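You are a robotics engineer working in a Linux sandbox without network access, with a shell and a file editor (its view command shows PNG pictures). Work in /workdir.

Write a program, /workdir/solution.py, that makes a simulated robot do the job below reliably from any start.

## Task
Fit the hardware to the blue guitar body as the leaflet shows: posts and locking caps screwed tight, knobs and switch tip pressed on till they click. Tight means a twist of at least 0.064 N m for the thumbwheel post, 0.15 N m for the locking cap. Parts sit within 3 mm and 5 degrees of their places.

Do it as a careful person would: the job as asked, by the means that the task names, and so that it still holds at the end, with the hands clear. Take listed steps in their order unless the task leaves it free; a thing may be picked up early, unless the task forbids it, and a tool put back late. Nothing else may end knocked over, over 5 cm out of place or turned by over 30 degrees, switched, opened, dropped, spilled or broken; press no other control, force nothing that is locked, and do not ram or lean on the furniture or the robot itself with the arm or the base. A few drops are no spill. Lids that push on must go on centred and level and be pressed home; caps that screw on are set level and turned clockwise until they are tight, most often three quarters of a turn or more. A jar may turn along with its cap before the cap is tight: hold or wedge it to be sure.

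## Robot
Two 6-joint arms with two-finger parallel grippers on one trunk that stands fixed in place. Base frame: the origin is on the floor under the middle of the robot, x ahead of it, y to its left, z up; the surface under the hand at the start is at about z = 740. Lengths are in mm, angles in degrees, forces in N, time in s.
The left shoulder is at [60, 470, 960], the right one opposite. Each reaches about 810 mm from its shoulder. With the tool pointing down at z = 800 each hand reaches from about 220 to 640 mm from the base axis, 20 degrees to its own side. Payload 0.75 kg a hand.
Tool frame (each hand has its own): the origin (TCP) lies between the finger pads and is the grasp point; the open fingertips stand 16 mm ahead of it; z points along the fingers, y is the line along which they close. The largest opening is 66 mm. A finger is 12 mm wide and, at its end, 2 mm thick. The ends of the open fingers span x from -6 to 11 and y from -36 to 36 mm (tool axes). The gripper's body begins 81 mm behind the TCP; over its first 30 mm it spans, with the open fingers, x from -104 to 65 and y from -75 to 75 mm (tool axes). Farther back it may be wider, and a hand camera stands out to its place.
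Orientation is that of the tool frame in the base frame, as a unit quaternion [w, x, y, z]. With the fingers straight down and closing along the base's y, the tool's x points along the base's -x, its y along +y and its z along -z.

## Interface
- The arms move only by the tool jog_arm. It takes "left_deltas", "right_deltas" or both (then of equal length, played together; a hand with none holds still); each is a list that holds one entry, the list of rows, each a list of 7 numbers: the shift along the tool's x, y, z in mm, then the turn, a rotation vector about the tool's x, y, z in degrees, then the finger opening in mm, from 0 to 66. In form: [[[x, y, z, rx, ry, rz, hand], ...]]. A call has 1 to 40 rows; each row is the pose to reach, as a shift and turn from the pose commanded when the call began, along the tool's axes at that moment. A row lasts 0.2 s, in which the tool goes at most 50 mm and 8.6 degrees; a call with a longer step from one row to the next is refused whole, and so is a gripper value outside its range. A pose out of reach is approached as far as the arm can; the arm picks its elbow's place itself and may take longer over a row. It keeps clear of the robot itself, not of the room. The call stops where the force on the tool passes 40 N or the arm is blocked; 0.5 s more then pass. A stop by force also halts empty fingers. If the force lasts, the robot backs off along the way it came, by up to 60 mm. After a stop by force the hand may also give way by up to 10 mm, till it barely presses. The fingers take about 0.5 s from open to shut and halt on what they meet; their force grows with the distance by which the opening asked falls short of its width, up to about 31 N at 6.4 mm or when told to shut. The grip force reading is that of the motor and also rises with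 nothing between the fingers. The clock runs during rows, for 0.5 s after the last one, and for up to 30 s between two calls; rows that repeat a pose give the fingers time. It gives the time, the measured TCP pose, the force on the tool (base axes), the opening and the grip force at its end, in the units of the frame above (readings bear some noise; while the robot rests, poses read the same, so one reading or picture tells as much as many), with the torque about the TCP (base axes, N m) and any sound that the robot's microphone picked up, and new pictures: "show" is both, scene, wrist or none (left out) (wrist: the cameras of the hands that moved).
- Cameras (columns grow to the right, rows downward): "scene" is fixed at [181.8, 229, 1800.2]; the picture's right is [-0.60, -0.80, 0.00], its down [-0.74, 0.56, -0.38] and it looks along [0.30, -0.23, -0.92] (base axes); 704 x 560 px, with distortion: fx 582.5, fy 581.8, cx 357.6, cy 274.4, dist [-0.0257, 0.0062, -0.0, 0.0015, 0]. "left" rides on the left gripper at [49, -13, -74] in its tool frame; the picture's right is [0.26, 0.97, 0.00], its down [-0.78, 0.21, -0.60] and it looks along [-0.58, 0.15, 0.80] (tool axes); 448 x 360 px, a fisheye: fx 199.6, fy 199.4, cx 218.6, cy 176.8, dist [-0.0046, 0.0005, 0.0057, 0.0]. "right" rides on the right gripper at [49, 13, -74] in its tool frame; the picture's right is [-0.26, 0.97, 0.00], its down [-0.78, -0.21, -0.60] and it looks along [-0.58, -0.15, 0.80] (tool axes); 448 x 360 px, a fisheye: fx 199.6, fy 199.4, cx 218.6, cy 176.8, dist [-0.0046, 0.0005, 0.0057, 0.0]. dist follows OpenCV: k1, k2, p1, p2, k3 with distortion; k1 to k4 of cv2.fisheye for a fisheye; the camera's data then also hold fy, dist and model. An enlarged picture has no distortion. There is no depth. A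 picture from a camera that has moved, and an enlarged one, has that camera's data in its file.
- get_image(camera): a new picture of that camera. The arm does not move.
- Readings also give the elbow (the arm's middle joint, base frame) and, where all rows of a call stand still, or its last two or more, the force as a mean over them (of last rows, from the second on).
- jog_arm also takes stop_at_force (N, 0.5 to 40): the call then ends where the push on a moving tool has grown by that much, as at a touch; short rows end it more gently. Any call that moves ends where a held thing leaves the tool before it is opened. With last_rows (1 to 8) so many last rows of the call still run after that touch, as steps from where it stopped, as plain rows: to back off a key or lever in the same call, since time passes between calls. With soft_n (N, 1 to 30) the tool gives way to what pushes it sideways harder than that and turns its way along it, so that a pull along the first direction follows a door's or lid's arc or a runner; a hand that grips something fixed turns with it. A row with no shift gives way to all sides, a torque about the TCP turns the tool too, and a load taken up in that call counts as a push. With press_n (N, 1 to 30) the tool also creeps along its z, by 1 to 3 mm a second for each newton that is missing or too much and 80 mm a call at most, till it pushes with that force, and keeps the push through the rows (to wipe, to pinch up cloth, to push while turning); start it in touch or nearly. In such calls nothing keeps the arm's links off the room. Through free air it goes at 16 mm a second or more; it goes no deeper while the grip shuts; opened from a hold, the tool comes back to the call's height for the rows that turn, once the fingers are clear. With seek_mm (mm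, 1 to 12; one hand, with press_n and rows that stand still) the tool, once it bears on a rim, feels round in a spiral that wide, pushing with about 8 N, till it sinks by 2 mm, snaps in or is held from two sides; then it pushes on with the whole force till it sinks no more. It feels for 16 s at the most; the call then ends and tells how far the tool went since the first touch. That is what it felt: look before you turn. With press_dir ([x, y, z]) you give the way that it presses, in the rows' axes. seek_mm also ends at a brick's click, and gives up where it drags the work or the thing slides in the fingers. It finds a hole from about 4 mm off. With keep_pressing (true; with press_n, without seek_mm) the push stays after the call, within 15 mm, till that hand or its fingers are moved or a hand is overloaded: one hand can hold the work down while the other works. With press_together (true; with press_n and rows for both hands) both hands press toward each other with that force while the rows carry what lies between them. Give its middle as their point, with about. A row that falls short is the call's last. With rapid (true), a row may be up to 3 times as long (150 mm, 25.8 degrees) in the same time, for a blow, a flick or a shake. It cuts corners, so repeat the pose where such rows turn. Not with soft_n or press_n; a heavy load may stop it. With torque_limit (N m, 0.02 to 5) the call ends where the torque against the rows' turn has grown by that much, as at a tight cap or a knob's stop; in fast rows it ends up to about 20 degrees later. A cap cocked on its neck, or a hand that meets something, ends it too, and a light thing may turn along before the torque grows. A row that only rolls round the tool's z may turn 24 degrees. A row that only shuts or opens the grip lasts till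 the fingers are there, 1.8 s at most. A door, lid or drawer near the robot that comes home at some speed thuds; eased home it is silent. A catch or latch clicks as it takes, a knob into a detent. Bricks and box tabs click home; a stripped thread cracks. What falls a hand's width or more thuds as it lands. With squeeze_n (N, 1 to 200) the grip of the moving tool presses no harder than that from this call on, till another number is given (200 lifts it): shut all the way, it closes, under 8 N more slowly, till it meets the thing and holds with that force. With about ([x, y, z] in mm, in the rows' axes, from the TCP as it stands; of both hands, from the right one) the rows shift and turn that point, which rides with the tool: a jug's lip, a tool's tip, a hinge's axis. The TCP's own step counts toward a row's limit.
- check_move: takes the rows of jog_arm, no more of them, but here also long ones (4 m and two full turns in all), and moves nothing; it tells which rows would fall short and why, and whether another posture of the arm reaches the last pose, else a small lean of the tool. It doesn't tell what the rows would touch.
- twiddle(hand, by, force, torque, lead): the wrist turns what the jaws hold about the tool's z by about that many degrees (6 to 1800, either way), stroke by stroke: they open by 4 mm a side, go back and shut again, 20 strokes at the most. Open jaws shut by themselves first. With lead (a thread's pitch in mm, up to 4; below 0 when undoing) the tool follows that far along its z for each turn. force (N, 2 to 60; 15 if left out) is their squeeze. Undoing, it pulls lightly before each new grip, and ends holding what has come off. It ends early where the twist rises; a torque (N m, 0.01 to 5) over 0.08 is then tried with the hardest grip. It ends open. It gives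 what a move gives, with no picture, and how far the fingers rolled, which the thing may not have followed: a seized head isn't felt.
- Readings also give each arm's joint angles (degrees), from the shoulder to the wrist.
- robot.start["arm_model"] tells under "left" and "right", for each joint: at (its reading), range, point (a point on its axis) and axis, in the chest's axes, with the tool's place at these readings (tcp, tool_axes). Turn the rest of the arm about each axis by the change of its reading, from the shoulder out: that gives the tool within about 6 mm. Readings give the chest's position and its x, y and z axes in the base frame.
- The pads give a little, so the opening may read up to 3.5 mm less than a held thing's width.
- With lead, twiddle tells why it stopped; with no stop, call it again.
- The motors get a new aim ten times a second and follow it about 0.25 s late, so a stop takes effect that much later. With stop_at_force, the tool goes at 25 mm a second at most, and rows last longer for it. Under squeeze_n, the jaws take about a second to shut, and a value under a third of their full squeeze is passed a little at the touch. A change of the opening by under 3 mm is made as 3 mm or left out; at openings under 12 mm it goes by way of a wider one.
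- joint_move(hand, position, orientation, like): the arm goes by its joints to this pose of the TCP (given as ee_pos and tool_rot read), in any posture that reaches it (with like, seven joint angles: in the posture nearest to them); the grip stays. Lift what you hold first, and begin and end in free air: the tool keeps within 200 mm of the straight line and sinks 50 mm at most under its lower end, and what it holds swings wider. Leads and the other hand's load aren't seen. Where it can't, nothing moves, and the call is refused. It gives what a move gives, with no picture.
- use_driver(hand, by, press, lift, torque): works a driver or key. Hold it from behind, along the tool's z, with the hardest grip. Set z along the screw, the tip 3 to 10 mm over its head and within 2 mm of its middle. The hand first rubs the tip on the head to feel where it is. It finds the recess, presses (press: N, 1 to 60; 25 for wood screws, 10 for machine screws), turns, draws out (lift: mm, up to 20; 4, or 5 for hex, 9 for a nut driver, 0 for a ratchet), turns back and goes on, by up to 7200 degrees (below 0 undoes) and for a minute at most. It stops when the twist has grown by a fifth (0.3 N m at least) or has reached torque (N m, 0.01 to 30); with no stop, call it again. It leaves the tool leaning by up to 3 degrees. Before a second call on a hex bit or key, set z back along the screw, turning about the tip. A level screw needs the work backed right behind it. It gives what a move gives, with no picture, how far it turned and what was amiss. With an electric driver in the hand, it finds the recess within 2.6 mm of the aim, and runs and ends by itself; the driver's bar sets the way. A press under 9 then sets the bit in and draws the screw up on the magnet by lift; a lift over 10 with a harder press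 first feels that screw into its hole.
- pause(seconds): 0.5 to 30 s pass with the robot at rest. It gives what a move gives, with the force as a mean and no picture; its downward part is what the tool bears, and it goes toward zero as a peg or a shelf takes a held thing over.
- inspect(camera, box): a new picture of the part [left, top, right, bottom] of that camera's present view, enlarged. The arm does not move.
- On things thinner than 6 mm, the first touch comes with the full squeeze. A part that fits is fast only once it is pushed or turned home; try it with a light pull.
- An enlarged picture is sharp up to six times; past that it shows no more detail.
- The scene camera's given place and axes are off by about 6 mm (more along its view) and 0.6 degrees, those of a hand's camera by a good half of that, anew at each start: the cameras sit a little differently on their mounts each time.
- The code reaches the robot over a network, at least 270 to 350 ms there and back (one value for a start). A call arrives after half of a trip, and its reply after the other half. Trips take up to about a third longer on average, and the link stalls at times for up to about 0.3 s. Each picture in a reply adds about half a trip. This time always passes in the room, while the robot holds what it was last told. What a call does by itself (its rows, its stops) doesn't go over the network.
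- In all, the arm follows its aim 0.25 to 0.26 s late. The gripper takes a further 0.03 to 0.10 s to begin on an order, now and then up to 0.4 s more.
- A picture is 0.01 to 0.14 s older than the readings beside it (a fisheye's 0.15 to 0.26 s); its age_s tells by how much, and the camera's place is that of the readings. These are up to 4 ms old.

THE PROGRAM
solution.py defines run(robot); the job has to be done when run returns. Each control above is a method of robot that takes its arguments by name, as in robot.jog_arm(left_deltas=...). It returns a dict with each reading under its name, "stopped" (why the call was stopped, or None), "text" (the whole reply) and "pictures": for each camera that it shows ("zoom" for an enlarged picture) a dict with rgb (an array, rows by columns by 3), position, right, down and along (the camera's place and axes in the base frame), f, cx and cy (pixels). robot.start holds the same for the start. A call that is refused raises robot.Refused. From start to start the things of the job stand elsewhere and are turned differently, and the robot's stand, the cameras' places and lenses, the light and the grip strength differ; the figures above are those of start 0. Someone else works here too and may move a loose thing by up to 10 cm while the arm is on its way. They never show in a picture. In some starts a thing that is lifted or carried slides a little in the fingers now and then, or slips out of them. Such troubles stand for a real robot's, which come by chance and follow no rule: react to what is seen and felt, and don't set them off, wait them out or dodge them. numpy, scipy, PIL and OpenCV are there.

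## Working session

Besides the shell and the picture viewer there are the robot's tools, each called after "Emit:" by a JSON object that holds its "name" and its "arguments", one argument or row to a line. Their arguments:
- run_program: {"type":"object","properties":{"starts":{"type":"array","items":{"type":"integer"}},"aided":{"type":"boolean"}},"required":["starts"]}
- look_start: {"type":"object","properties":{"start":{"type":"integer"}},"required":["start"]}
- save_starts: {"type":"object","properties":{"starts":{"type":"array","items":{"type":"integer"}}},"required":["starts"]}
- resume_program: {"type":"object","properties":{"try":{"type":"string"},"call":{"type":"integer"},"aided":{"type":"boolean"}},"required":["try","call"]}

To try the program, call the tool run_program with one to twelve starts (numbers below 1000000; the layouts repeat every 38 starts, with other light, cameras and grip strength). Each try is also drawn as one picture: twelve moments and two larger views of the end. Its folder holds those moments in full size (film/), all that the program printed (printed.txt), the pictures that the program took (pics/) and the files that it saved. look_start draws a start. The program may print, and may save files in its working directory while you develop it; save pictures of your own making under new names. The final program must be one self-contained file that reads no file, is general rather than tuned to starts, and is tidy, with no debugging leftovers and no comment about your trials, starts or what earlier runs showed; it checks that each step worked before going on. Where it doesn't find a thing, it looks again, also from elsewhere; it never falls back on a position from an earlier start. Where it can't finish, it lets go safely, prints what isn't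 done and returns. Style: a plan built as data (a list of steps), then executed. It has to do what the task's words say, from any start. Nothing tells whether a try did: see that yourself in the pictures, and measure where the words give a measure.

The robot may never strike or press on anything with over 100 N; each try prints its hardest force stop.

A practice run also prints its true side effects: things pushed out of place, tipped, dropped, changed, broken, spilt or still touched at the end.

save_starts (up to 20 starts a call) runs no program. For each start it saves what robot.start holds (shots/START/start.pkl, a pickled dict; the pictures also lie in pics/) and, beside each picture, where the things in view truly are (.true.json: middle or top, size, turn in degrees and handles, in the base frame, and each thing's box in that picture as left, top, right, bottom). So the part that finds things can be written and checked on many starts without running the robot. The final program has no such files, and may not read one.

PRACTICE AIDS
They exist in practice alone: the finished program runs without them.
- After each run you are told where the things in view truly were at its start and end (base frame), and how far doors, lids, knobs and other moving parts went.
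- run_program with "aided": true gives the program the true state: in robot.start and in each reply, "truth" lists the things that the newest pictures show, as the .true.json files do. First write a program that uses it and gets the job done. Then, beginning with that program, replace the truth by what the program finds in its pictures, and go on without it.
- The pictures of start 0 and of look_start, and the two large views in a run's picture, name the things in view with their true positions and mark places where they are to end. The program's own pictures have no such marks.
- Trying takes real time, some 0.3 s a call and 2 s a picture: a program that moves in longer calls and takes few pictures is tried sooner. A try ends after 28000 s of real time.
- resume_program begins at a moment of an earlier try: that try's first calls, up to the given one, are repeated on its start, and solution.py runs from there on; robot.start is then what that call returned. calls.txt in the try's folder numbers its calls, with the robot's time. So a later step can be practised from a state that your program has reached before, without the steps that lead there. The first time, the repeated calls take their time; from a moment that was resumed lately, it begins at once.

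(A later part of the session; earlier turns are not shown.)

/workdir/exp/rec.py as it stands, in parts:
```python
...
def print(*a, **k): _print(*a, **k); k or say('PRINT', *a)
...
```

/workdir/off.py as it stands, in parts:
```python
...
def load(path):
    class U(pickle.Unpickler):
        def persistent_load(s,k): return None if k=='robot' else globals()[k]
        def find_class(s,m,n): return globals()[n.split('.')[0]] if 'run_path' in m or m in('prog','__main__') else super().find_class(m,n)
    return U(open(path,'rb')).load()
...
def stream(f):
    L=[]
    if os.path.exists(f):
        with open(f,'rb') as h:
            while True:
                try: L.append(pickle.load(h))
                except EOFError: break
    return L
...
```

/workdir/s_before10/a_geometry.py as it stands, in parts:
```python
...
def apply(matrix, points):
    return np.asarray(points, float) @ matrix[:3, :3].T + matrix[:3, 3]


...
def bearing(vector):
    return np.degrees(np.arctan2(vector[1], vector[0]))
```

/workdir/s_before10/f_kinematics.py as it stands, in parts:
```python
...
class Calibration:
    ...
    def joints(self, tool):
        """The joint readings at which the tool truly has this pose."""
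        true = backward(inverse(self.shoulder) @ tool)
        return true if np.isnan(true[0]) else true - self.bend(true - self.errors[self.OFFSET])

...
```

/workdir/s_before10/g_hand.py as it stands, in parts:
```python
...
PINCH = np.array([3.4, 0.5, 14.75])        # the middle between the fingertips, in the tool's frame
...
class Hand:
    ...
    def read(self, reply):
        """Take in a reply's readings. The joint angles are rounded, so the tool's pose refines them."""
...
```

```bash
cd /workdir && cat > bl.py <<'E'
from off import *
for run in sys.argv[1:]:
    f=load(sorted(glob.glob(f'runs/{run}/state_*.pkl'))[0]); prev=-9; before=None
    for n,name,k,r in stream(f'runs/{run}/log.pkl'):
        s=r.get('stopped') or ''
        if 'blocked' in s or 'passed its limit' in s:
            side='left' if 'left_deltas' in k else 'right'; h=next(h for h in f.hands if h.side==side); h.read({**r,'pictures':{}}); T=h.tool
            if n-prev>2: print(run,n,side,'pinch',apply(T,PINCH).round(),'z',T[:3,2],'x',T[:3,0],'q',h.joints.round(),'base',r[side+'_ee_pos'],'elbow',r[side+'_elbow'],'F',r[side+'_ft_force'],s[30:75],'leaf',f.bench.leaflet[:2,3].round(),bearing(f.bench.leaflet[:,0]).round())
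            prev=n
E
python3 bl.py $(ls runs | grep 013_); cat s/e_bench.py
```

```text
013_start10 269 right pinch [  -3. -482.  140.] z [-0.02  0.46 -0.89] x [-0.42  0.8   0.43] q [-22.  25.  81.  26.  86.  37.] base [491.2, -547.7, 946.2] elbow [228.1, -535.9, 1206.7] F [4.4, -1.5, -0.7] : the force on the tool passed its limit at 4 leaf [264. -66.] 16.0
013_start10 687 right pinch [  55. -481.   56.] z [-0.12  0.55 -0.82] x [-0.49  0.69  0.53] q [-20.  48.  60.  29.  92.  32.] base [550.5, -547.6, 861.3] elbow [306.0, -560.9, 1116.9] F [4.6, -0.8, -0.7] : the arm was blocked; the commanded pose is  leaf [264. -66.] 16.0
013_start12 381 left pinch [-47.  56.  12.] z [ 0.42  0.17 -0.89] x [-0.89 -0.12 -0.44] q [-53.  56.  49.  29.  68. -72.] base [490.0, 40.6, 822.3] elbow [227.9, 242.8, 1078.0] F [-6.7, 7.7, 1.1] the force on the tool passed its limit at 40  leaf [264.  60.] -9.0
013_start12 1284 right pinch [ -49. -510.   76.] z [-0.31  0.4  -0.86] x [-0.66  0.56  0.5 ] q [-15.  40.  70.  17.  95.  25.] base [498.7, -524.4, 878.8] elbow [289.9, -530.1, 1151.9] F [-2.5, 0.2, 0.1] : the arm was blocked; the commanded pose is  leaf [264.  60.] -9.0
013_start12 1374 right pinch [ -14. -475.   65.] z [-0.12  0.55 -0.83] x [-0.31  0.77  0.56] q [-15.  40.  74.  29.  85.  47.] base [529.1, -491.3, 866.5] elbow [290.0, -530.0, 1153.0] F [-3.1, 0.4, 0.7]  the arm was blocked (hand on something outsi leaf [264.  60.] -9.0
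013_start18 275 right pinch [ -95. -518.  127.] z [-0.19  0.31 -0.93] x [-0.71  0.62  0.35] q [-22.   5. 111.  17.  82.  22.] base [358.5, -527.0, 938.0] elbow [141.9, -502.0, 1253.1] F [4.2, -0.9, 0.4]  the force on the tool passed its limit at 40 leaf [249. -15.] -3.0
013_start18 360 right pinch [  73. -481.   82.] z [ 0.22  0.5  -0.84] x [0.29 0.79 0.54] q [-18.  23.  98.  42.  61.  78.] base [518.3, -498.8, 894.3] elbow [225.0, -524.9, 1212.1] F [-2.6, 1.4, 0.2]  the arm was blocked; the commanded pose is n leaf [249. -15.] -3.0
013_start6 255 right pinch [ -34. -497.   55.] z [ 0.19  0.37 -0.91] x [0.5  0.76 0.42] q [-33.  33.  85.  25.  66.  78.] base [498.6, -662.7, 857.8] elbow [236.8, -586.0, 1180.8] F [3.9, -2.2, -0.1] : the force on the tool passed its limit at 4 leaf [255. 138.] -12.0
013_start6 665 right pinch [  58. -481.   73.] z [ 0.18  0.53 -0.83] x [0.41 0.73 0.55] q [-29.  52.  49.  32.  86.  84.] base [591.8, -648.0, 872.9] elbow [297.9, -603.9, 1097.1] F [-0.2, -0.6, 0.2]  the arm was blocked (hand on something outsi leaf [255. 138.] -12.0
013_start7 1953 right pinch [  33. -521.   92.] z [-0.22  0.05 -0.97] x [ 0.31  0.95 -0.02] q [ -9.  36.  68.   3.  90. 100.] base [525.7, -530.6, 901.3] elbow [283.0, -503.0, 1166.9] F [-5.5, 1.1, -1.7]  the force on the tool passed its limit at 40 leaf [252.  69.] -2.0
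013_start8 499 right pinch [ -75. -504.  130.] z [-0.2   0.34 -0.92] x [-0.58  0.71  0.39] q [-32.  15.  97.  12.  88.  14.] base [374.9, -617.5, 937.3] elbow [175.1, -542.0, 1233.9] F [4.0, -1.1, 0.2] : the force on the tool passed its limit at 4 leaf [252.  57.] 2.0


# --------------------------------------------------------------------- bench

class Relief:
    """Heights over the bench, on a grid of millimetres."""

    CORNER, SIZE = np.array([-380, -620]), (860, 1240)

    def __init__(self, heights):
        self.heights = np.array(np.broadcast_to(heights, self.SIZE), np.float32)

    def add(self, points, top=None, convex=True):
        """Raise the cells under a solid to its top."""
        cells = np.round(points[:, 1::-1] - self.CORNER[::-1]).astype(np.int32)
        low, high = np.maximum(cells.min(axis=0), 0), np.maximum(cells.max(axis=0) + 1, 0)
        patch = self.heights[low[1]:high[1], low[0]:high[0]]
        if patch.size:
            mask = np.zeros(patch.shape, np.uint8)
            cv2.fillPoly(mask, [(cv2.convexHull(cells) if convex else cells) - low], 1)
            np.maximum(patch, points[:, 2].max() if top is None else top, out=patch, where=mask > 0)

    def at(self, points):
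        cells = (np.asarray(points)[..., :2] - self.CORNER + 0.5).astype(np.intp)
        return self.heights[cells[..., 0].clip(0, self.SIZE[0] - 1), cells[..., 1].clip(0, self.SIZE[1] - 1)]

    def widened(self, margin):
        return Relief(cv2.dilate(self.heights, cv2.getStructuringElement(cv2.MORPH_ELLIPSE, (2 * margin + 1,) * 2)))


GROUND = Relief(TABLE)
for solid in [MAT_BOARD, NECK_POCKET] + RACKS:
    GROUND.add(solid)
GROUND.add(OUTLINE, 0, convex=False)
BODY_AREA = Relief(np.where(GROUND.heights > -20, 0, TABLE)).widened(3)
BODY_FACE = Relief(np.where(GROUND.heights == 0, 0, 1))
for at in CAVITIES:
    BODY_FACE.add(oblong(35.5, 19.5, 1, at))
BODY_FACE = BODY_FACE.widened(3)
SCATTER = 1.5 * np.array([X, -X, Y, -Y])
TABLE_TOP = oblong(275, 560, TABLE, (55, -10))
LEAFLET = np.array([(x, y, TABLE + z) for x, z in ((0, 0), (145, 260), (170, 0)) for y in (-212, 212)])
LEAFLET_SHAPE = Shape([LEAFLET], spacing=100)
FITTINGS = ([lathe((7, 0), (7, 2), at=at, sides=12) for at in BUSHINGS + STUDS + POTS]
            + [lathe((3, 0), (3, 22.6), at=at, sides=8) for at in STUDS]
            + [lathe((3, 0), (3, 15.4), at=at, sides=8) for at in POTS]
            + [lathe((16, 0), (16, 1), at=SWITCH), lathe((7, 0), (7, 4), at=SWITCH), lathe((2, 0), (2, 15), at=SWITCH)])


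def colour_classes(rgb, tint):
    """How far each pixel belongs to each colour class. The mat and the table share one tint."""
    red, green, blue = cv2.split(cv2.GaussianBlur(rgb.astype(np.float32), (0, 0), 0.8) + 10)
    cool = np.log(blue / red) - tint - 0.1 * ramp(red, 160, 265)
    grey = ramp(cool, 0.08, 0.24) * ramp(np.log(blue / red), 0.45, 0.25)
    yellow = ramp(cool, -0.05, -0.2) * ramp(np.log(blue / green), -0.35, -0.6) * ramp(red, 55, 80)
    pale = ramp(np.log(green * green / red / blue), 0.25, 0.33) * ramp(green, 120, 150)
    glare = 0.7 * ramp(green, 225, 245) * ramp(blue, 185, 205)
    gold = np.maximum.reduce([ramp(cool, -0.25, -0.45) * ramp(red, 55, 80), yellow, pale, glare])
    dark = np.maximum(grey * ramp(green, 160, 125), ramp(np.maximum(red, blue), 60, 45))
    classes = [gold, grey * ramp(green, 115, 150), dark, grey * ramp(green, 35, 80), np.maximum(gold, grey)]
    return np.dstack(classes).astype(np.float32)


def tint_of(views):
    """The ratio of blue to red in which a camera shows the mat."""
    points = np.mgrid[-160:160:8, -420:420:8, MAT:MAT + 1].reshape(3, -1).T
    points = points[GROUND.widened(30).at(points) == MAT]
    colours = np.vstack([view.sample(view.rgb, points[view.shows(points)]) for view in views]) + 10.0
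    return np.median(np.log(colours[:, 2] / colours[:, 0]))


def best_match(scores, spots, weights, headings):
    """The pose at which a pattern of weighted spots collects most from scores(points) on the table."""
    step, half = 3, 250
    cells = np.mgrid[-half:half, -half:half].transpose(1, 2, 0) * step
    image = scores(cells).astype(np.float32)
    reach = int(norm(spots, axis=1).max() / step) + 1
    results = []
    for heading in headings:
        pattern = np.zeros((2 * reach + 1,) * 2, np.float32)
        np.add.at(pattern, tuple((np.round(spots @ turn(Z * heading)[:2, :2].T / step).astype(int) + reach).T), weights)
        _, score, _, (column, row) = cv2.minMaxLoc(cv2.filter2D(image, -1, pattern, borderType=cv2.BORDER_CONSTANT))
        results.append((score / abs(weights).sum(), heading, *cells[row, column]))
    score, heading, x, y = max(results)
    return pose((x, y, 0), turn(Z * heading)), score


def find_body(view):
    """The rough pose of the blue body in a picture, and how well it matches."""
    def scores(cells):
        points = np.c_[cells.reshape(-1, 2), np.zeros(cells.size // 2)]
        colours = view.sample(view.rgb, points)
        return ((2 * blueness(colours) - 1) * (colours.max(axis=1) > 70) * view.shows(points)).reshape(cells.shape[:2])
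    spots = np.mgrid[-150:150:3, -210:210:3].reshape(2, -1).T
    spots = spots[GROUND.at(spots) == 0]
    return best_match(scores, spots, np.ones(len(spots)), range(-12, 13, 4))


def blueness(rgb):
    rgb = rgb.astype(np.float32)
    return np.clip((rgb[..., 2] - rgb[..., 0] - 8) / (rgb[..., 2] + 20) * 5, 0, 1)


def find_leaflet(views):
    """The leaflet's pose: where the bare table ends behind the mat."""
    def scores(cells):
        points = np.c_[cells.reshape(-1, 2), np.full(cells.size // 2, TABLE)]
        behind = np.flatnonzero((points[:, 0] > 172) & (points[:, 0] < 420) & (abs(points[:, 1]) < 420))
        bare, paper = np.zeros((2, len(points)))
        for view in views:
            shown = behind[view.shows(points[behind]) & (GROUND.at(view.on_level(view.project(points[behind]), 0)) < 0)]
            red, green, blue = view.sample(view.rgb, points[shown]).T + 10.0
            cool = np.log(blue / red) - view.tint
            bare[shown] += (abs(cool - 0.05) < 0.15) & (green > 100)
            paper[shown] += (cool > 0.25) & (green > 100)
        return np.where(bare > 0.3 * paper, -1, np.sign(paper)).reshape(cells.shape[:2])
    spots = np.mgrid[-18:60:3, -234:235:3].reshape(2, -1).T
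    inside = (spots[:, 0] >= 0) & (abs(spots[:, 1]) <= 210)
    rim = (spots[:, 0] < 18) | (abs(spots[:, 1]) > 186)
    return best_match(scores, spots[rim], np.where(inside, 1.0, -1.0)[rim], np.arange(-21, 22, 1.5))
```

View /workdir/runs/013_start10/film.png

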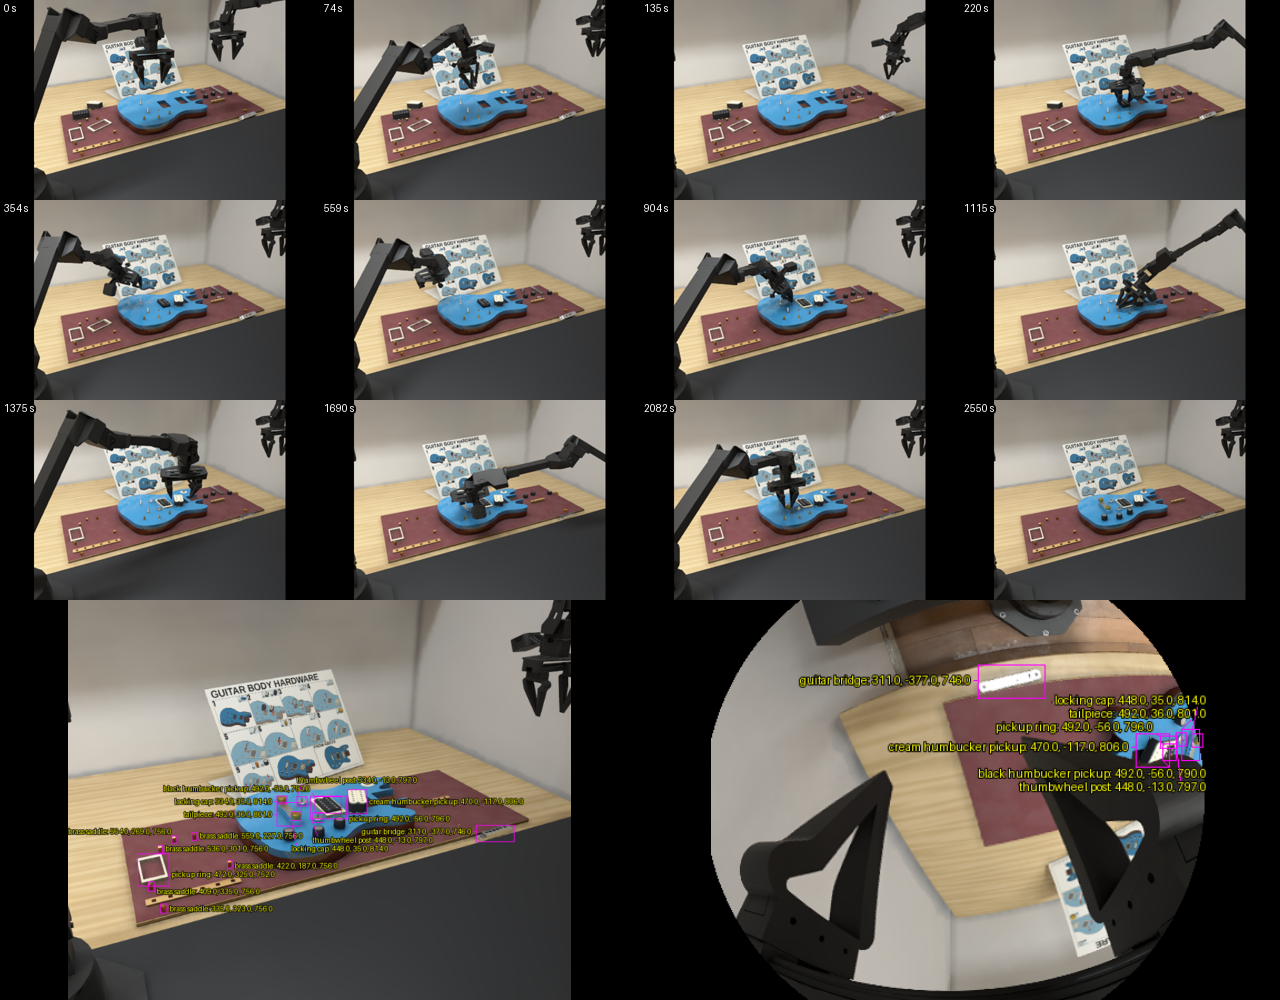

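```bash
cd /workdir && wc -l s/*.py exp/*.py && cat s/a_geometry.py s/b_shapes.py s/c_catalogue.py
```

```text
    97 s/a_geometry.py
    93 s/b_shapes.py
   121 s/c_catalogue.py
   139 s/d_view.py
   120 s/e_bench.py
   214 s/e_find.py
   126 s/f_kinematics.py
   256 s/g_hand.py
    78 s/h_bench.py
   198 s/i_plan.py
   177 s/j_look.py
   454 s/k_work.py
    40 exp/base.py
    37 exp/e1.py
    25 exp/e2.py
    74 exp/e3.py
    27 exp/e4.py
    78 exp/e5.py
    94 exp/rec.py
    30 exp/x1.py
    28 exp/x2.py
    66 exp/x3.py
    71 exp/x4.py
    22 exp/x5.py
  2665 total
"""Fits the hardware to the guitar body.

All poses are 4 x 4 matrices in the guitar's frame: the origin is the middle of the
bridge pickup's cavity on the body's top, z points up and the neck lies toward -y.
Lengths are in mm, angles in degrees.
"""
import contextlib
import functools
import itertools
from collections import namedtuple

import cv2
import numpy as np
from scipy.optimize import least_squares
from scipy.spatial import ConvexHull
from scipy.spatial.transform import Rotation


class Trouble(Exception):
    """A step did not work out."""


# ------------------------------------------------------------------ geometry

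X, Y, Z = np.eye(3)
norm = np.linalg.norm


def unit(v):
    return np.asarray(v, float) / (norm(v, axis=-1, keepdims=True) + 1e-12)


def turn(vector):
    """The rotation matrix of a rotation vector."""
    return cv2.Rodrigues(np.radians(np.asarray(vector, float)))[0]


def turn_of(matrix):
    """The rotation vector of a rotation or pose matrix."""
    return Rotation.from_matrix(matrix[:3, :3]).as_rotvec(degrees=True)


def pose(place=(0, 0, 0), rotation=np.eye(3)):
    matrix = np.eye(4)
    matrix[:3, :3], matrix[:3, 3] = rotation, place
    return matrix


def inverse(matrix):
    return pose(-matrix[:3, :3].T @ matrix[:3, 3], matrix[:3, :3].T)


def apply(matrix, points):
    return np.asarray(points, float) @ matrix[:3, :3].T + matrix[:3, 3]


def moved(matrix, change):
    """A pose shifted by change[:3] and turned about its own origin by change[3:]."""
    return pose(matrix[:3, 3] + change[:3], turn(change[3:]) @ matrix[:3, :3])


def moved_about(matrix, point, change):
    """A pose turned about a point by change[3:], and shifted by change[:3]."""
    return moved(pose(point), change) @ pose(-point) @ matrix


def change_to(goal, matrix):
    """The change that moves a pose to the goal."""
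    return np.r_[goal[:3, 3] - matrix[:3, 3], turn_of(goal[:3, :3] @ matrix[:3, :3].T)]


def raised(matrix, height):
    return pose(Z * height) @ matrix


def spread_about(pivot, place, deviations):
    """The covariance of a pose that may shift along, and turn about, the axes of a pivot."""
    lever = np.kron(np.eye(2), pivot[:3, :3])
    lever[:3, 3:] = np.radians(np.cross(pivot[:3, :3].T, place[:3, 3] - pivot[:3, 3])).T
    return lever @ np.diag(np.square(deviations)) @ lever.T


def ball(point, radius):
    return point + radius * np.vstack([np.eye(3), -np.eye(3)])


def ramp(values, start, end):
    return np.clip((values - start) / (end - start), 0, 1)


def angle_between(a, b):
    return np.degrees(np.arccos(np.clip(unit(a) @ unit(b), -1, 1)))


def bearing(vector):
    return np.degrees(np.arctan2(vector[1], vector[0]))


# -------------------------------------------------------------------- shapes

def circle(radius, z, at=(0, 0), sides=32):
    angles = np.arange(sides) * 2 * np.pi / sides
    return np.c_[at[0] + radius * np.cos(angles), at[1] + radius * np.sin(angles), np.full(sides, float(z))]


def oblong(half_x, half_y, z, at=(0, 0), radius=0.0):
    """The outline of a level rectangle with rounded corners."""
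    arc = np.radians(np.linspace(0, 90, 6 if radius else 1))
    points = [(sx * (half_x - radius) + radius * np.cos(a + k * np.pi / 2),
               sy * (half_y - radius) + radius * np.sin(a + k * np.pi / 2))
              for k, (sx, sy) in enumerate(((1, 1), (-1, 1), (-1, -1), (1, -1))) for a in arc]
    return np.c_[np.add(points, at), np.full(len(points), float(z))]


def lathe(*profile, at=(0, 0), sides=32):
    """A round solid, from pairs of radius and height."""
    return np.vstack([circle(radius, z, at, sides) for radius, z in profile])


def block(half_x, half_y, bottom, top, at=(0, 0), radius=0.0):
    return np.vstack([oblong(half_x, half_y, z, at, radius) for z in (bottom, top)])


class Shape:
    """Convex solids, and closed outlines that face the way their points wind."""

    def __init__(self, solids, outlines=(), spacing=1.0):
        self.solids, self.outlines, self.planes, edges = [], outlines, [], []
        for points in solids:
            hull = ConvexHull(points)
            self.solids.append(points[hull.vertices])
            self.planes.append(np.unique(hull.equations.round(5) + 0.0, axis=0))
            normals = hull.equations[:, :3]
            for face, (corners, neighbours) in enumerate(zip(hull.simplices, hull.neighbors)):
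                edges += [(*points[np.delete(corners, k)], normals[face], normals[other])
                          for k, other in enumerate(neighbours)
                          if other > face and normals[face] @ normals[other] < 0.99999]
        for points in outlines:
            following = np.roll(points, -1, axis=0)
            facing = unit(np.cross(points, following).sum(axis=0))
            edges += [(a, b, facing, facing) for a, b in zip(points, following)]
        samples = []
        for a, b, left, right in edges:
            count = int(norm(b - a) / spacing + 0.999)
            samples += [(a + (b - a) * (k + 0.5) / count, (b - a) / count, left, right) for k in range(count)]
        self.points, self.steps, self.left, self.right = np.array(samples).transpose(1, 0, 2)
        self.sharp = (self.left * self.right).sum(axis=1) < np.cos(np.radians(35))
        self.sharp |= (self.left == self.right).all(axis=1)
        self.radius = norm(self.points, axis=1).max()

    def hides(self, points, eye, margin=-0.15):
        """Which of the points the solids, grown by the margin, hide from the eye."""
        hidden = np.zeros(len(points), bool)
        for planes in self.planes:
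            outside = points @ planes[:, :3].T + planes[:, 3] - margin
            rate = (eye - points) @ planes[:, :3].T
            crossing = -outside / np.where(abs(rate) < 1e-9, 1e-9, rate)
            enter = np.where(rate < 0, crossing, 0).max(axis=1)
            leave = np.where(rate >= 0, crossing, 1).min(axis=1)
            hidden |= np.maximum(enter, 0) < np.minimum(leave, 1)
        return hidden

    def cast(self, eye, rays):
        """For each ray from the eye, the solid that it meets first (-1 for none) and the normal there."""
        nearest, solids, normals = np.full(len(rays), np.inf), np.full(len(rays), -1), np.zeros_like(rays)
        for number, planes in enumerate(self.planes):
            rate = planes[:, :3] @ rays.T + 1e-12
            crossing = -(planes[:, :3] @ eye + planes[:, 3])[:, None] / rate
            entries, leave = np.where(rate < 0, crossing, 0), np.where(rate < 0, np.inf, crossing).min(axis=0)
            hit = np.flatnonzero(entries.max(axis=0) < np.minimum(leave, nearest))
            nearest[hit], solids[hit] = entries[:, hit].max(axis=0), number
            normals[hit] = planes[entries[:, hit].argmax(axis=0), :3]
        return solids, normals

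    def visible_edges(self, eye):
        """The edge samples seen from the eye, and whether each lies on a silhouette."""
        sight = eye - self.points
        left, right = (sight * self.left).sum(axis=1) > 0, (sight * self.right).sum(axis=1) > 0
        seen = np.flatnonzero((left != right) | (self.sharp & left & right))
        if len(self.planes) > 1 or self.sharp.all():
            seen = seen[~self.hides(self.points[seen], eye)]
        return seen, (left != right)[seen]



def joined(*groups, spacing=1.0):
    """One shape made of copies of others. Each group is a shape, a height and its places."""
    copies = [(shape, (*at, z)) for shape, z, places in groups for at in places]
    return Shape([solid + shift for shape, shift in copies for solid in shape.solids],
                 [outline + shift for shape, shift in copies for outline in shape.outlines], spacing)


# ----------------------------------------------------------------- catalogue

OUTLINE = np.array([
    (98.7, 177.8), (89.1, 183.2), (74.9, 189.2), (63.2, 192.7), (50.5, 195.3), (39.2, 196.8), (22.7, 197.6),
    (6.3, 197.1), (-4.2, 196.2), (-26.3, 192.0), (-66.3, 180.8), (-97.8, 173.1), (-105.5, 170.5), (-113.7, 166.3),
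    (-121.0, 160.9), (-127.0, 154.7), (-133.2, 145.9), (-138.6, 133.8), (-142.1, 121.3), (-144.7, 109.4),
    (-146.6, 90.9), (-146.0, 73.8), (-144.9, 65.8), (-142.0, 51.5), (-136.0, 33.6), (-126.9, 16.0), (-112.5, -3.2),
    (-105.5, -14.8), (-99.8, -27.6), (-96.3, -40.2), (-95.3, -47.5), (-94.9, -56.9), (-96.1, -69.3), (-99.5, -81.8),
    (-108.5, -105.4), (-110.2, -113.8), (-111.6, -124.9), (-111.4, -137.4), (-109.4, -148.8), (-105.6, -157.3),
    (-100.6, -161.8), (-96.7, -163.1), (-91.1, -163.2), (-86.4, -162.0), (-81.3, -159.7), (-76.7, -156.2),
    (-72.5, -152.2), (-63.5, -138.5), (-59.0, -133.2), (-53.9, -130.4), (-48.6, -130.8), (-45.7, -132.5),
    (-41.6, -136.2), (-39.2, -139.7), (-36.8, -144.4), (-34.2, -155.7), (-33.8, -170.5), (-33.1, -177.7),
    (-31.1, -183.6), (-27.8, -189.7), (-26.7, -183.3), (-27.1, -129.0), (-26.2, -125.4), (-24.2, -124.4),
    (-21.5, -124.2), (24.0, -124.2), (26.5, -125.5), (27.6, -128.0), (27.5, -180.8), (27.2, -185.8), (30.4, -186.8),
    (32.0, -184.6), (34.4, -179.9), (36.5, -164.8), (37.6, -161.1), (40.5, -158.4), (43.9, -158.1), (47.1, -159.3),
    (50.4, -160.9), (55.5, -166.9), (57.4, -170.8), (59.9, -177.1), (64.2, -195.8), (67.6, -201.7), (72.0, -206.2),
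    (75.6, -207.9), (79.2, -208.9), (84.0, -209.0), (89.4, -208.0), (93.8, -206.0), (96.9, -203.8), (99.9, -200.7),
    (103.4, -196.5), (108.3, -184.2), (111.7, -169.1), (113.5, -151.7), (113.6, -133.3), (112.2, -116.4),
    (109.1, -98.9), (105.7, -86.9), (99.5, -69.7), (97.0, -60.1), (95.6, -48.7), (95.9, -37.9), (99.3, -24.5),
    (104.4, -12.7), (113.5, 2.2), (127.2, 20.8), (133.2, 32.2), (136.9, 41.0), (141.0, 53.4), (143.8, 65.3),
    (145.5, 77.7), (146.0, 92.3), (144.6, 106.5), (142.1, 118.7), (138.4, 130.7), (133.4, 142.4), (127.1, 152.7),
    (117.8, 163.4), (107.6, 172.0),])
MAT, TABLE = -44.0, -53.0
CAVITIES = [(0, 0), (0, -88)]
BUSHINGS = [(43, 44), (-43, 44)]
STUDS = [(43, 92), (-43, 92)]
POTS = [(-92, 18), (-108, 72), (-92, 128)]
SWITCH = (78, -144)
POCKETS = (np.arange(6) - 2.5) * 10.5

BODY = Shape([], [np.c_[OUTLINE, np.zeros(len(OUTLINE))]] + [oblong(35.5, 19.5, 0, at) for at in CAVITIES], 4)
BODY_BLOCK = Shape([block(150, 200, MAT, -0.5)], spacing=100)
NECK_POCKET = block(28, 33, MAT, -16, (0, -157))
MAT_BOARD = block(169, 429, TABLE, MAT, (0, -4))
RACKS = [block(9, 84, MAT, -39.6, (-125, 321)), block(6, 40, MAT, -30, (-14.8, -283.6)),
         lathe((1.5, MAT), (1.5, -35.5), at=(-134.5, -257), sides=8)]
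BUSHING = Shape([], [circle(6.5, 0.15), circle(2.7, 0.15)], 0.7)
STUD = Shape([lathe((7, 0), (7, 2)), lathe((2.8, 2), (2.8, 21.8), (2.2, 22.6))])
POT = Shape([lathe((2.9, 2.8), (2.9, 14.6), (2.2, 15.4))], spacing=0.7)
LEVER = Shape([lathe((16, 0), (16, 0.8)), lathe((6.9, 0.8), (6.9, 4.3)), lathe((1.7, 4.3), (1.7, 15))])
CAVITY = Shape([], [oblong(35.5, 19.5, 0)], 2)
LANDMARKS = joined((BODY, 0, [(0, 0)]), (BUSHING, 0, BUSHINGS), (STUD, 0, STUDS), (POT, 0, POTS), (LEVER, 0, [SWITCH]),
                   spacing=3)


GOLD, LIGHT, DARK, CHROME, PART = range(5)      # colour classes; PART is any of them


class Kind:
    """A sort of part. Its origin is the middle of its underside, and x runs along it.

    paint: its colour, or pairs of a colour and a coarse convex piece.
    rests: the turns from upright in which it may be set down; odd_rests: others in which it may be found.
    grips: for each way to pinch it, the closing axis, the width, the faces' half length and heights,
        and how far along that axis their middle lies.
    """

    def __init__(self, name, solids, paint, rests, grips, outlines=(), odd_rests=()):
        self.name, self.grips = name, grips
        self.colours, self.pieces = zip(*paint) if isinstance(paint, list) else ((paint,) * len(solids), solids)
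        self.corners = np.vstack(self.pieces)
        self.middle = Z * self.corners[:, 2].max() / 2
        self.radius = norm(self.corners - self.middle, axis=1).max()
        self.round = grips[0][2] == 0
        self.shape = Shape(solids, outlines, max(self.radius / 20, 0.5))
        self.screen = Shape(self.pieces, spacing=100)
        self.steady_rests = [turn(rest) for rest in rests]
        self.rests = self.steady_rests + [turn(rest) for rest in odd_rests]

    def resting(self, rest, heading, at, level):
        """Its pose when it lies on a level with its middle over a point."""
        rotation = turn(Z * heading) @ rest
        return pose(np.r_[at[:2] - (rotation @ self.middle)[:2], level - (self.corners @ rotation[2]).min()], rotation)

    def headings(self, rest, step):
        """The headings, a step apart, at which it looks different."""
        standing = abs(rest[2, 2]) > 0.99
        return [0] if standing and self.round else np.arange(0, 180 if standing else 360, step)


def pickup(name, colour):
    bobbins = [block(35, 9.45, 23.3, 26.1, (0, y), 9.44) for y in (9.45, -9.45)]
    poles = [circle(2.35, 26.9, ((k - 2.5) * 10.1, y), 12) for k in range(6) for y in (9.45, -9.45)]
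    body = block(34.2, 18.9, 0.9, 23.3, radius=7)
    return Kind(name, [block(35, 19, 0, 0.9), body, *bobbins],
                [(DARK, block(34.2, 18.9, 0, 23.3, radius=7)), (colour, block(35, 18.9, 23.3, 26.1, radius=9.4))],
                [0 * Y], [(Y, 38, 25, 14, 26, 0)], poles)


RING_BARS = [block(4.7, 23.5, 0, 7, (x, 0)) for x in (40.3, -40.3)] + [block(45, 2, 0, 7, (0, y)) for y in (21.5, -21.5)]
WHEEL = lathe((10.25, 9.8), (10.9, 10.8), (10.9, 14.9), (10.25, 15.9))
STEMS = [lathe((1.73, 0), (2.37, 0.8), (2.37, 9.8), sides=20), lathe((2, 15.9), (2, 25.9), (1.13, 27.05), sides=20)]

BLACK_PICKUP, CREAM_PICKUP = pickup('black pickup', DARK), pickup('cream pickup', LIGHT)
RING = Kind('pickup ring', [block(45, 23.5, 0, 7, radius=3)], [(LIGHT, bar) for bar in RING_BARS],
            [0 * Y], [(Y, 47, 40, 0, 7, 0), (X, 9.4, 15, 0, 7, 40.3)], [oblong(35.6, 19.55, 7)])
POST = Kind('thumbwheel post', [WHEEL] + STEMS * 3,         # the stems count threefold: they tell its ends apart
            [(CHROME, lathe((radius, low), (radius, high), sides=sides))
             for radius, low, high, sides in ((2.3, 0, 9.8, 8), (11, 10.1, 15.6, 20), (2, 15.9, 27, 8))],
            [90 * Y, 47 * Y], [(Y, 22, 0, 10, 15.6, 0)], odd_rests=[131 * Y])
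BRIDGE = Kind('bridge', [block(51, 7.9, 0, 5.7, radius=6.9), block(34.5, 8, 5.7, 11.8, radius=1)], CHROME,
              [0 * Y], [(Y, 16, 33, 0, 12, 0)],
              [oblong(4.25, 3.4, 11.8, (x, 0)) for x in POCKETS] + [circle(2.5, 5.7, (x, 0), 16) for x in (43, -43)])
SADDLE = Kind('saddle', [np.vstack([block(3.95, 3.2, 0, 11.3), oblong(3.85, 0.65, 13.9)])], GOLD,
              [0 * Y, 90 * X, 90 * Y], [(Y, 6.4, 4, 3, 11.3, 0), (X, 8, 3, 3, 12, 0), (Z, 13.9, 1, -4, 4, 6.95)])
TAILPIECE = Kind('tailpiece', [block(53, 8.8, 0, 12.8, radius=7.9)], CHROME,
                 [0 * Y], [(Y, 17.6, 42, 0, 12, 0)], [circle(3.9, 12.8, (x, 0), 16) for x in (43, -43)])
CAP = Kind('locking cap', [lathe((10.1, 0), (10.1, 10.6), (9, 11.9))], [(GOLD, lathe((10.1, 0), (10.1, 11.9), sides=20))],
           [0 * Y, 90 * Y], [(Y, 20, 0, 0, 10.5, 0), (Z, 11.9, 6, -6, 6, 5.95)],
           [circle(3.3, 0, sides=16)[::-1]], odd_rests=[180 * Y])
KNOB = Kind('knob', [lathe((12.4, 0), (11.9, 15.5), (10.5, 17))],
            [(DARK, lathe((12.4, 0), (11.7, 16.8), sides=20)), (CHROME, lathe((8.1, 16.8), (8.1, 17), sides=12))],
            [0 * Y, 88 * Y], [(Y, 24.4, 0, 0, 15, 0), (Z, 17, 7, -7, 7, 8.5)],
            [circle(8.1, 17.05), circle(4.2, 0, sides=16)[::-1]], odd_rests=[180 * Y])
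TIP = Kind('switch tip', [lathe((4.1, 0), (5.05, 13.3), (4.1, 17.9))],
           [(GOLD, lathe((4.1, 0), (5.05, 13.3), (4.1, 17.9), sides=12))],
           [86 * Y, 0 * Y], [(Y, 10, 0, 5, 15, 0), (Z, 17.9, 3, -3, 3, 8.95)],
           [circle(2.75, 0, sides=16)[::-1]], odd_rests=[180 * Y])
KINDS = [BLACK_PICKUP, CREAM_PICKUP, RING, POST, BRIDGE, SADDLE, TAILPIECE, CAP, KNOB, TIP]
```

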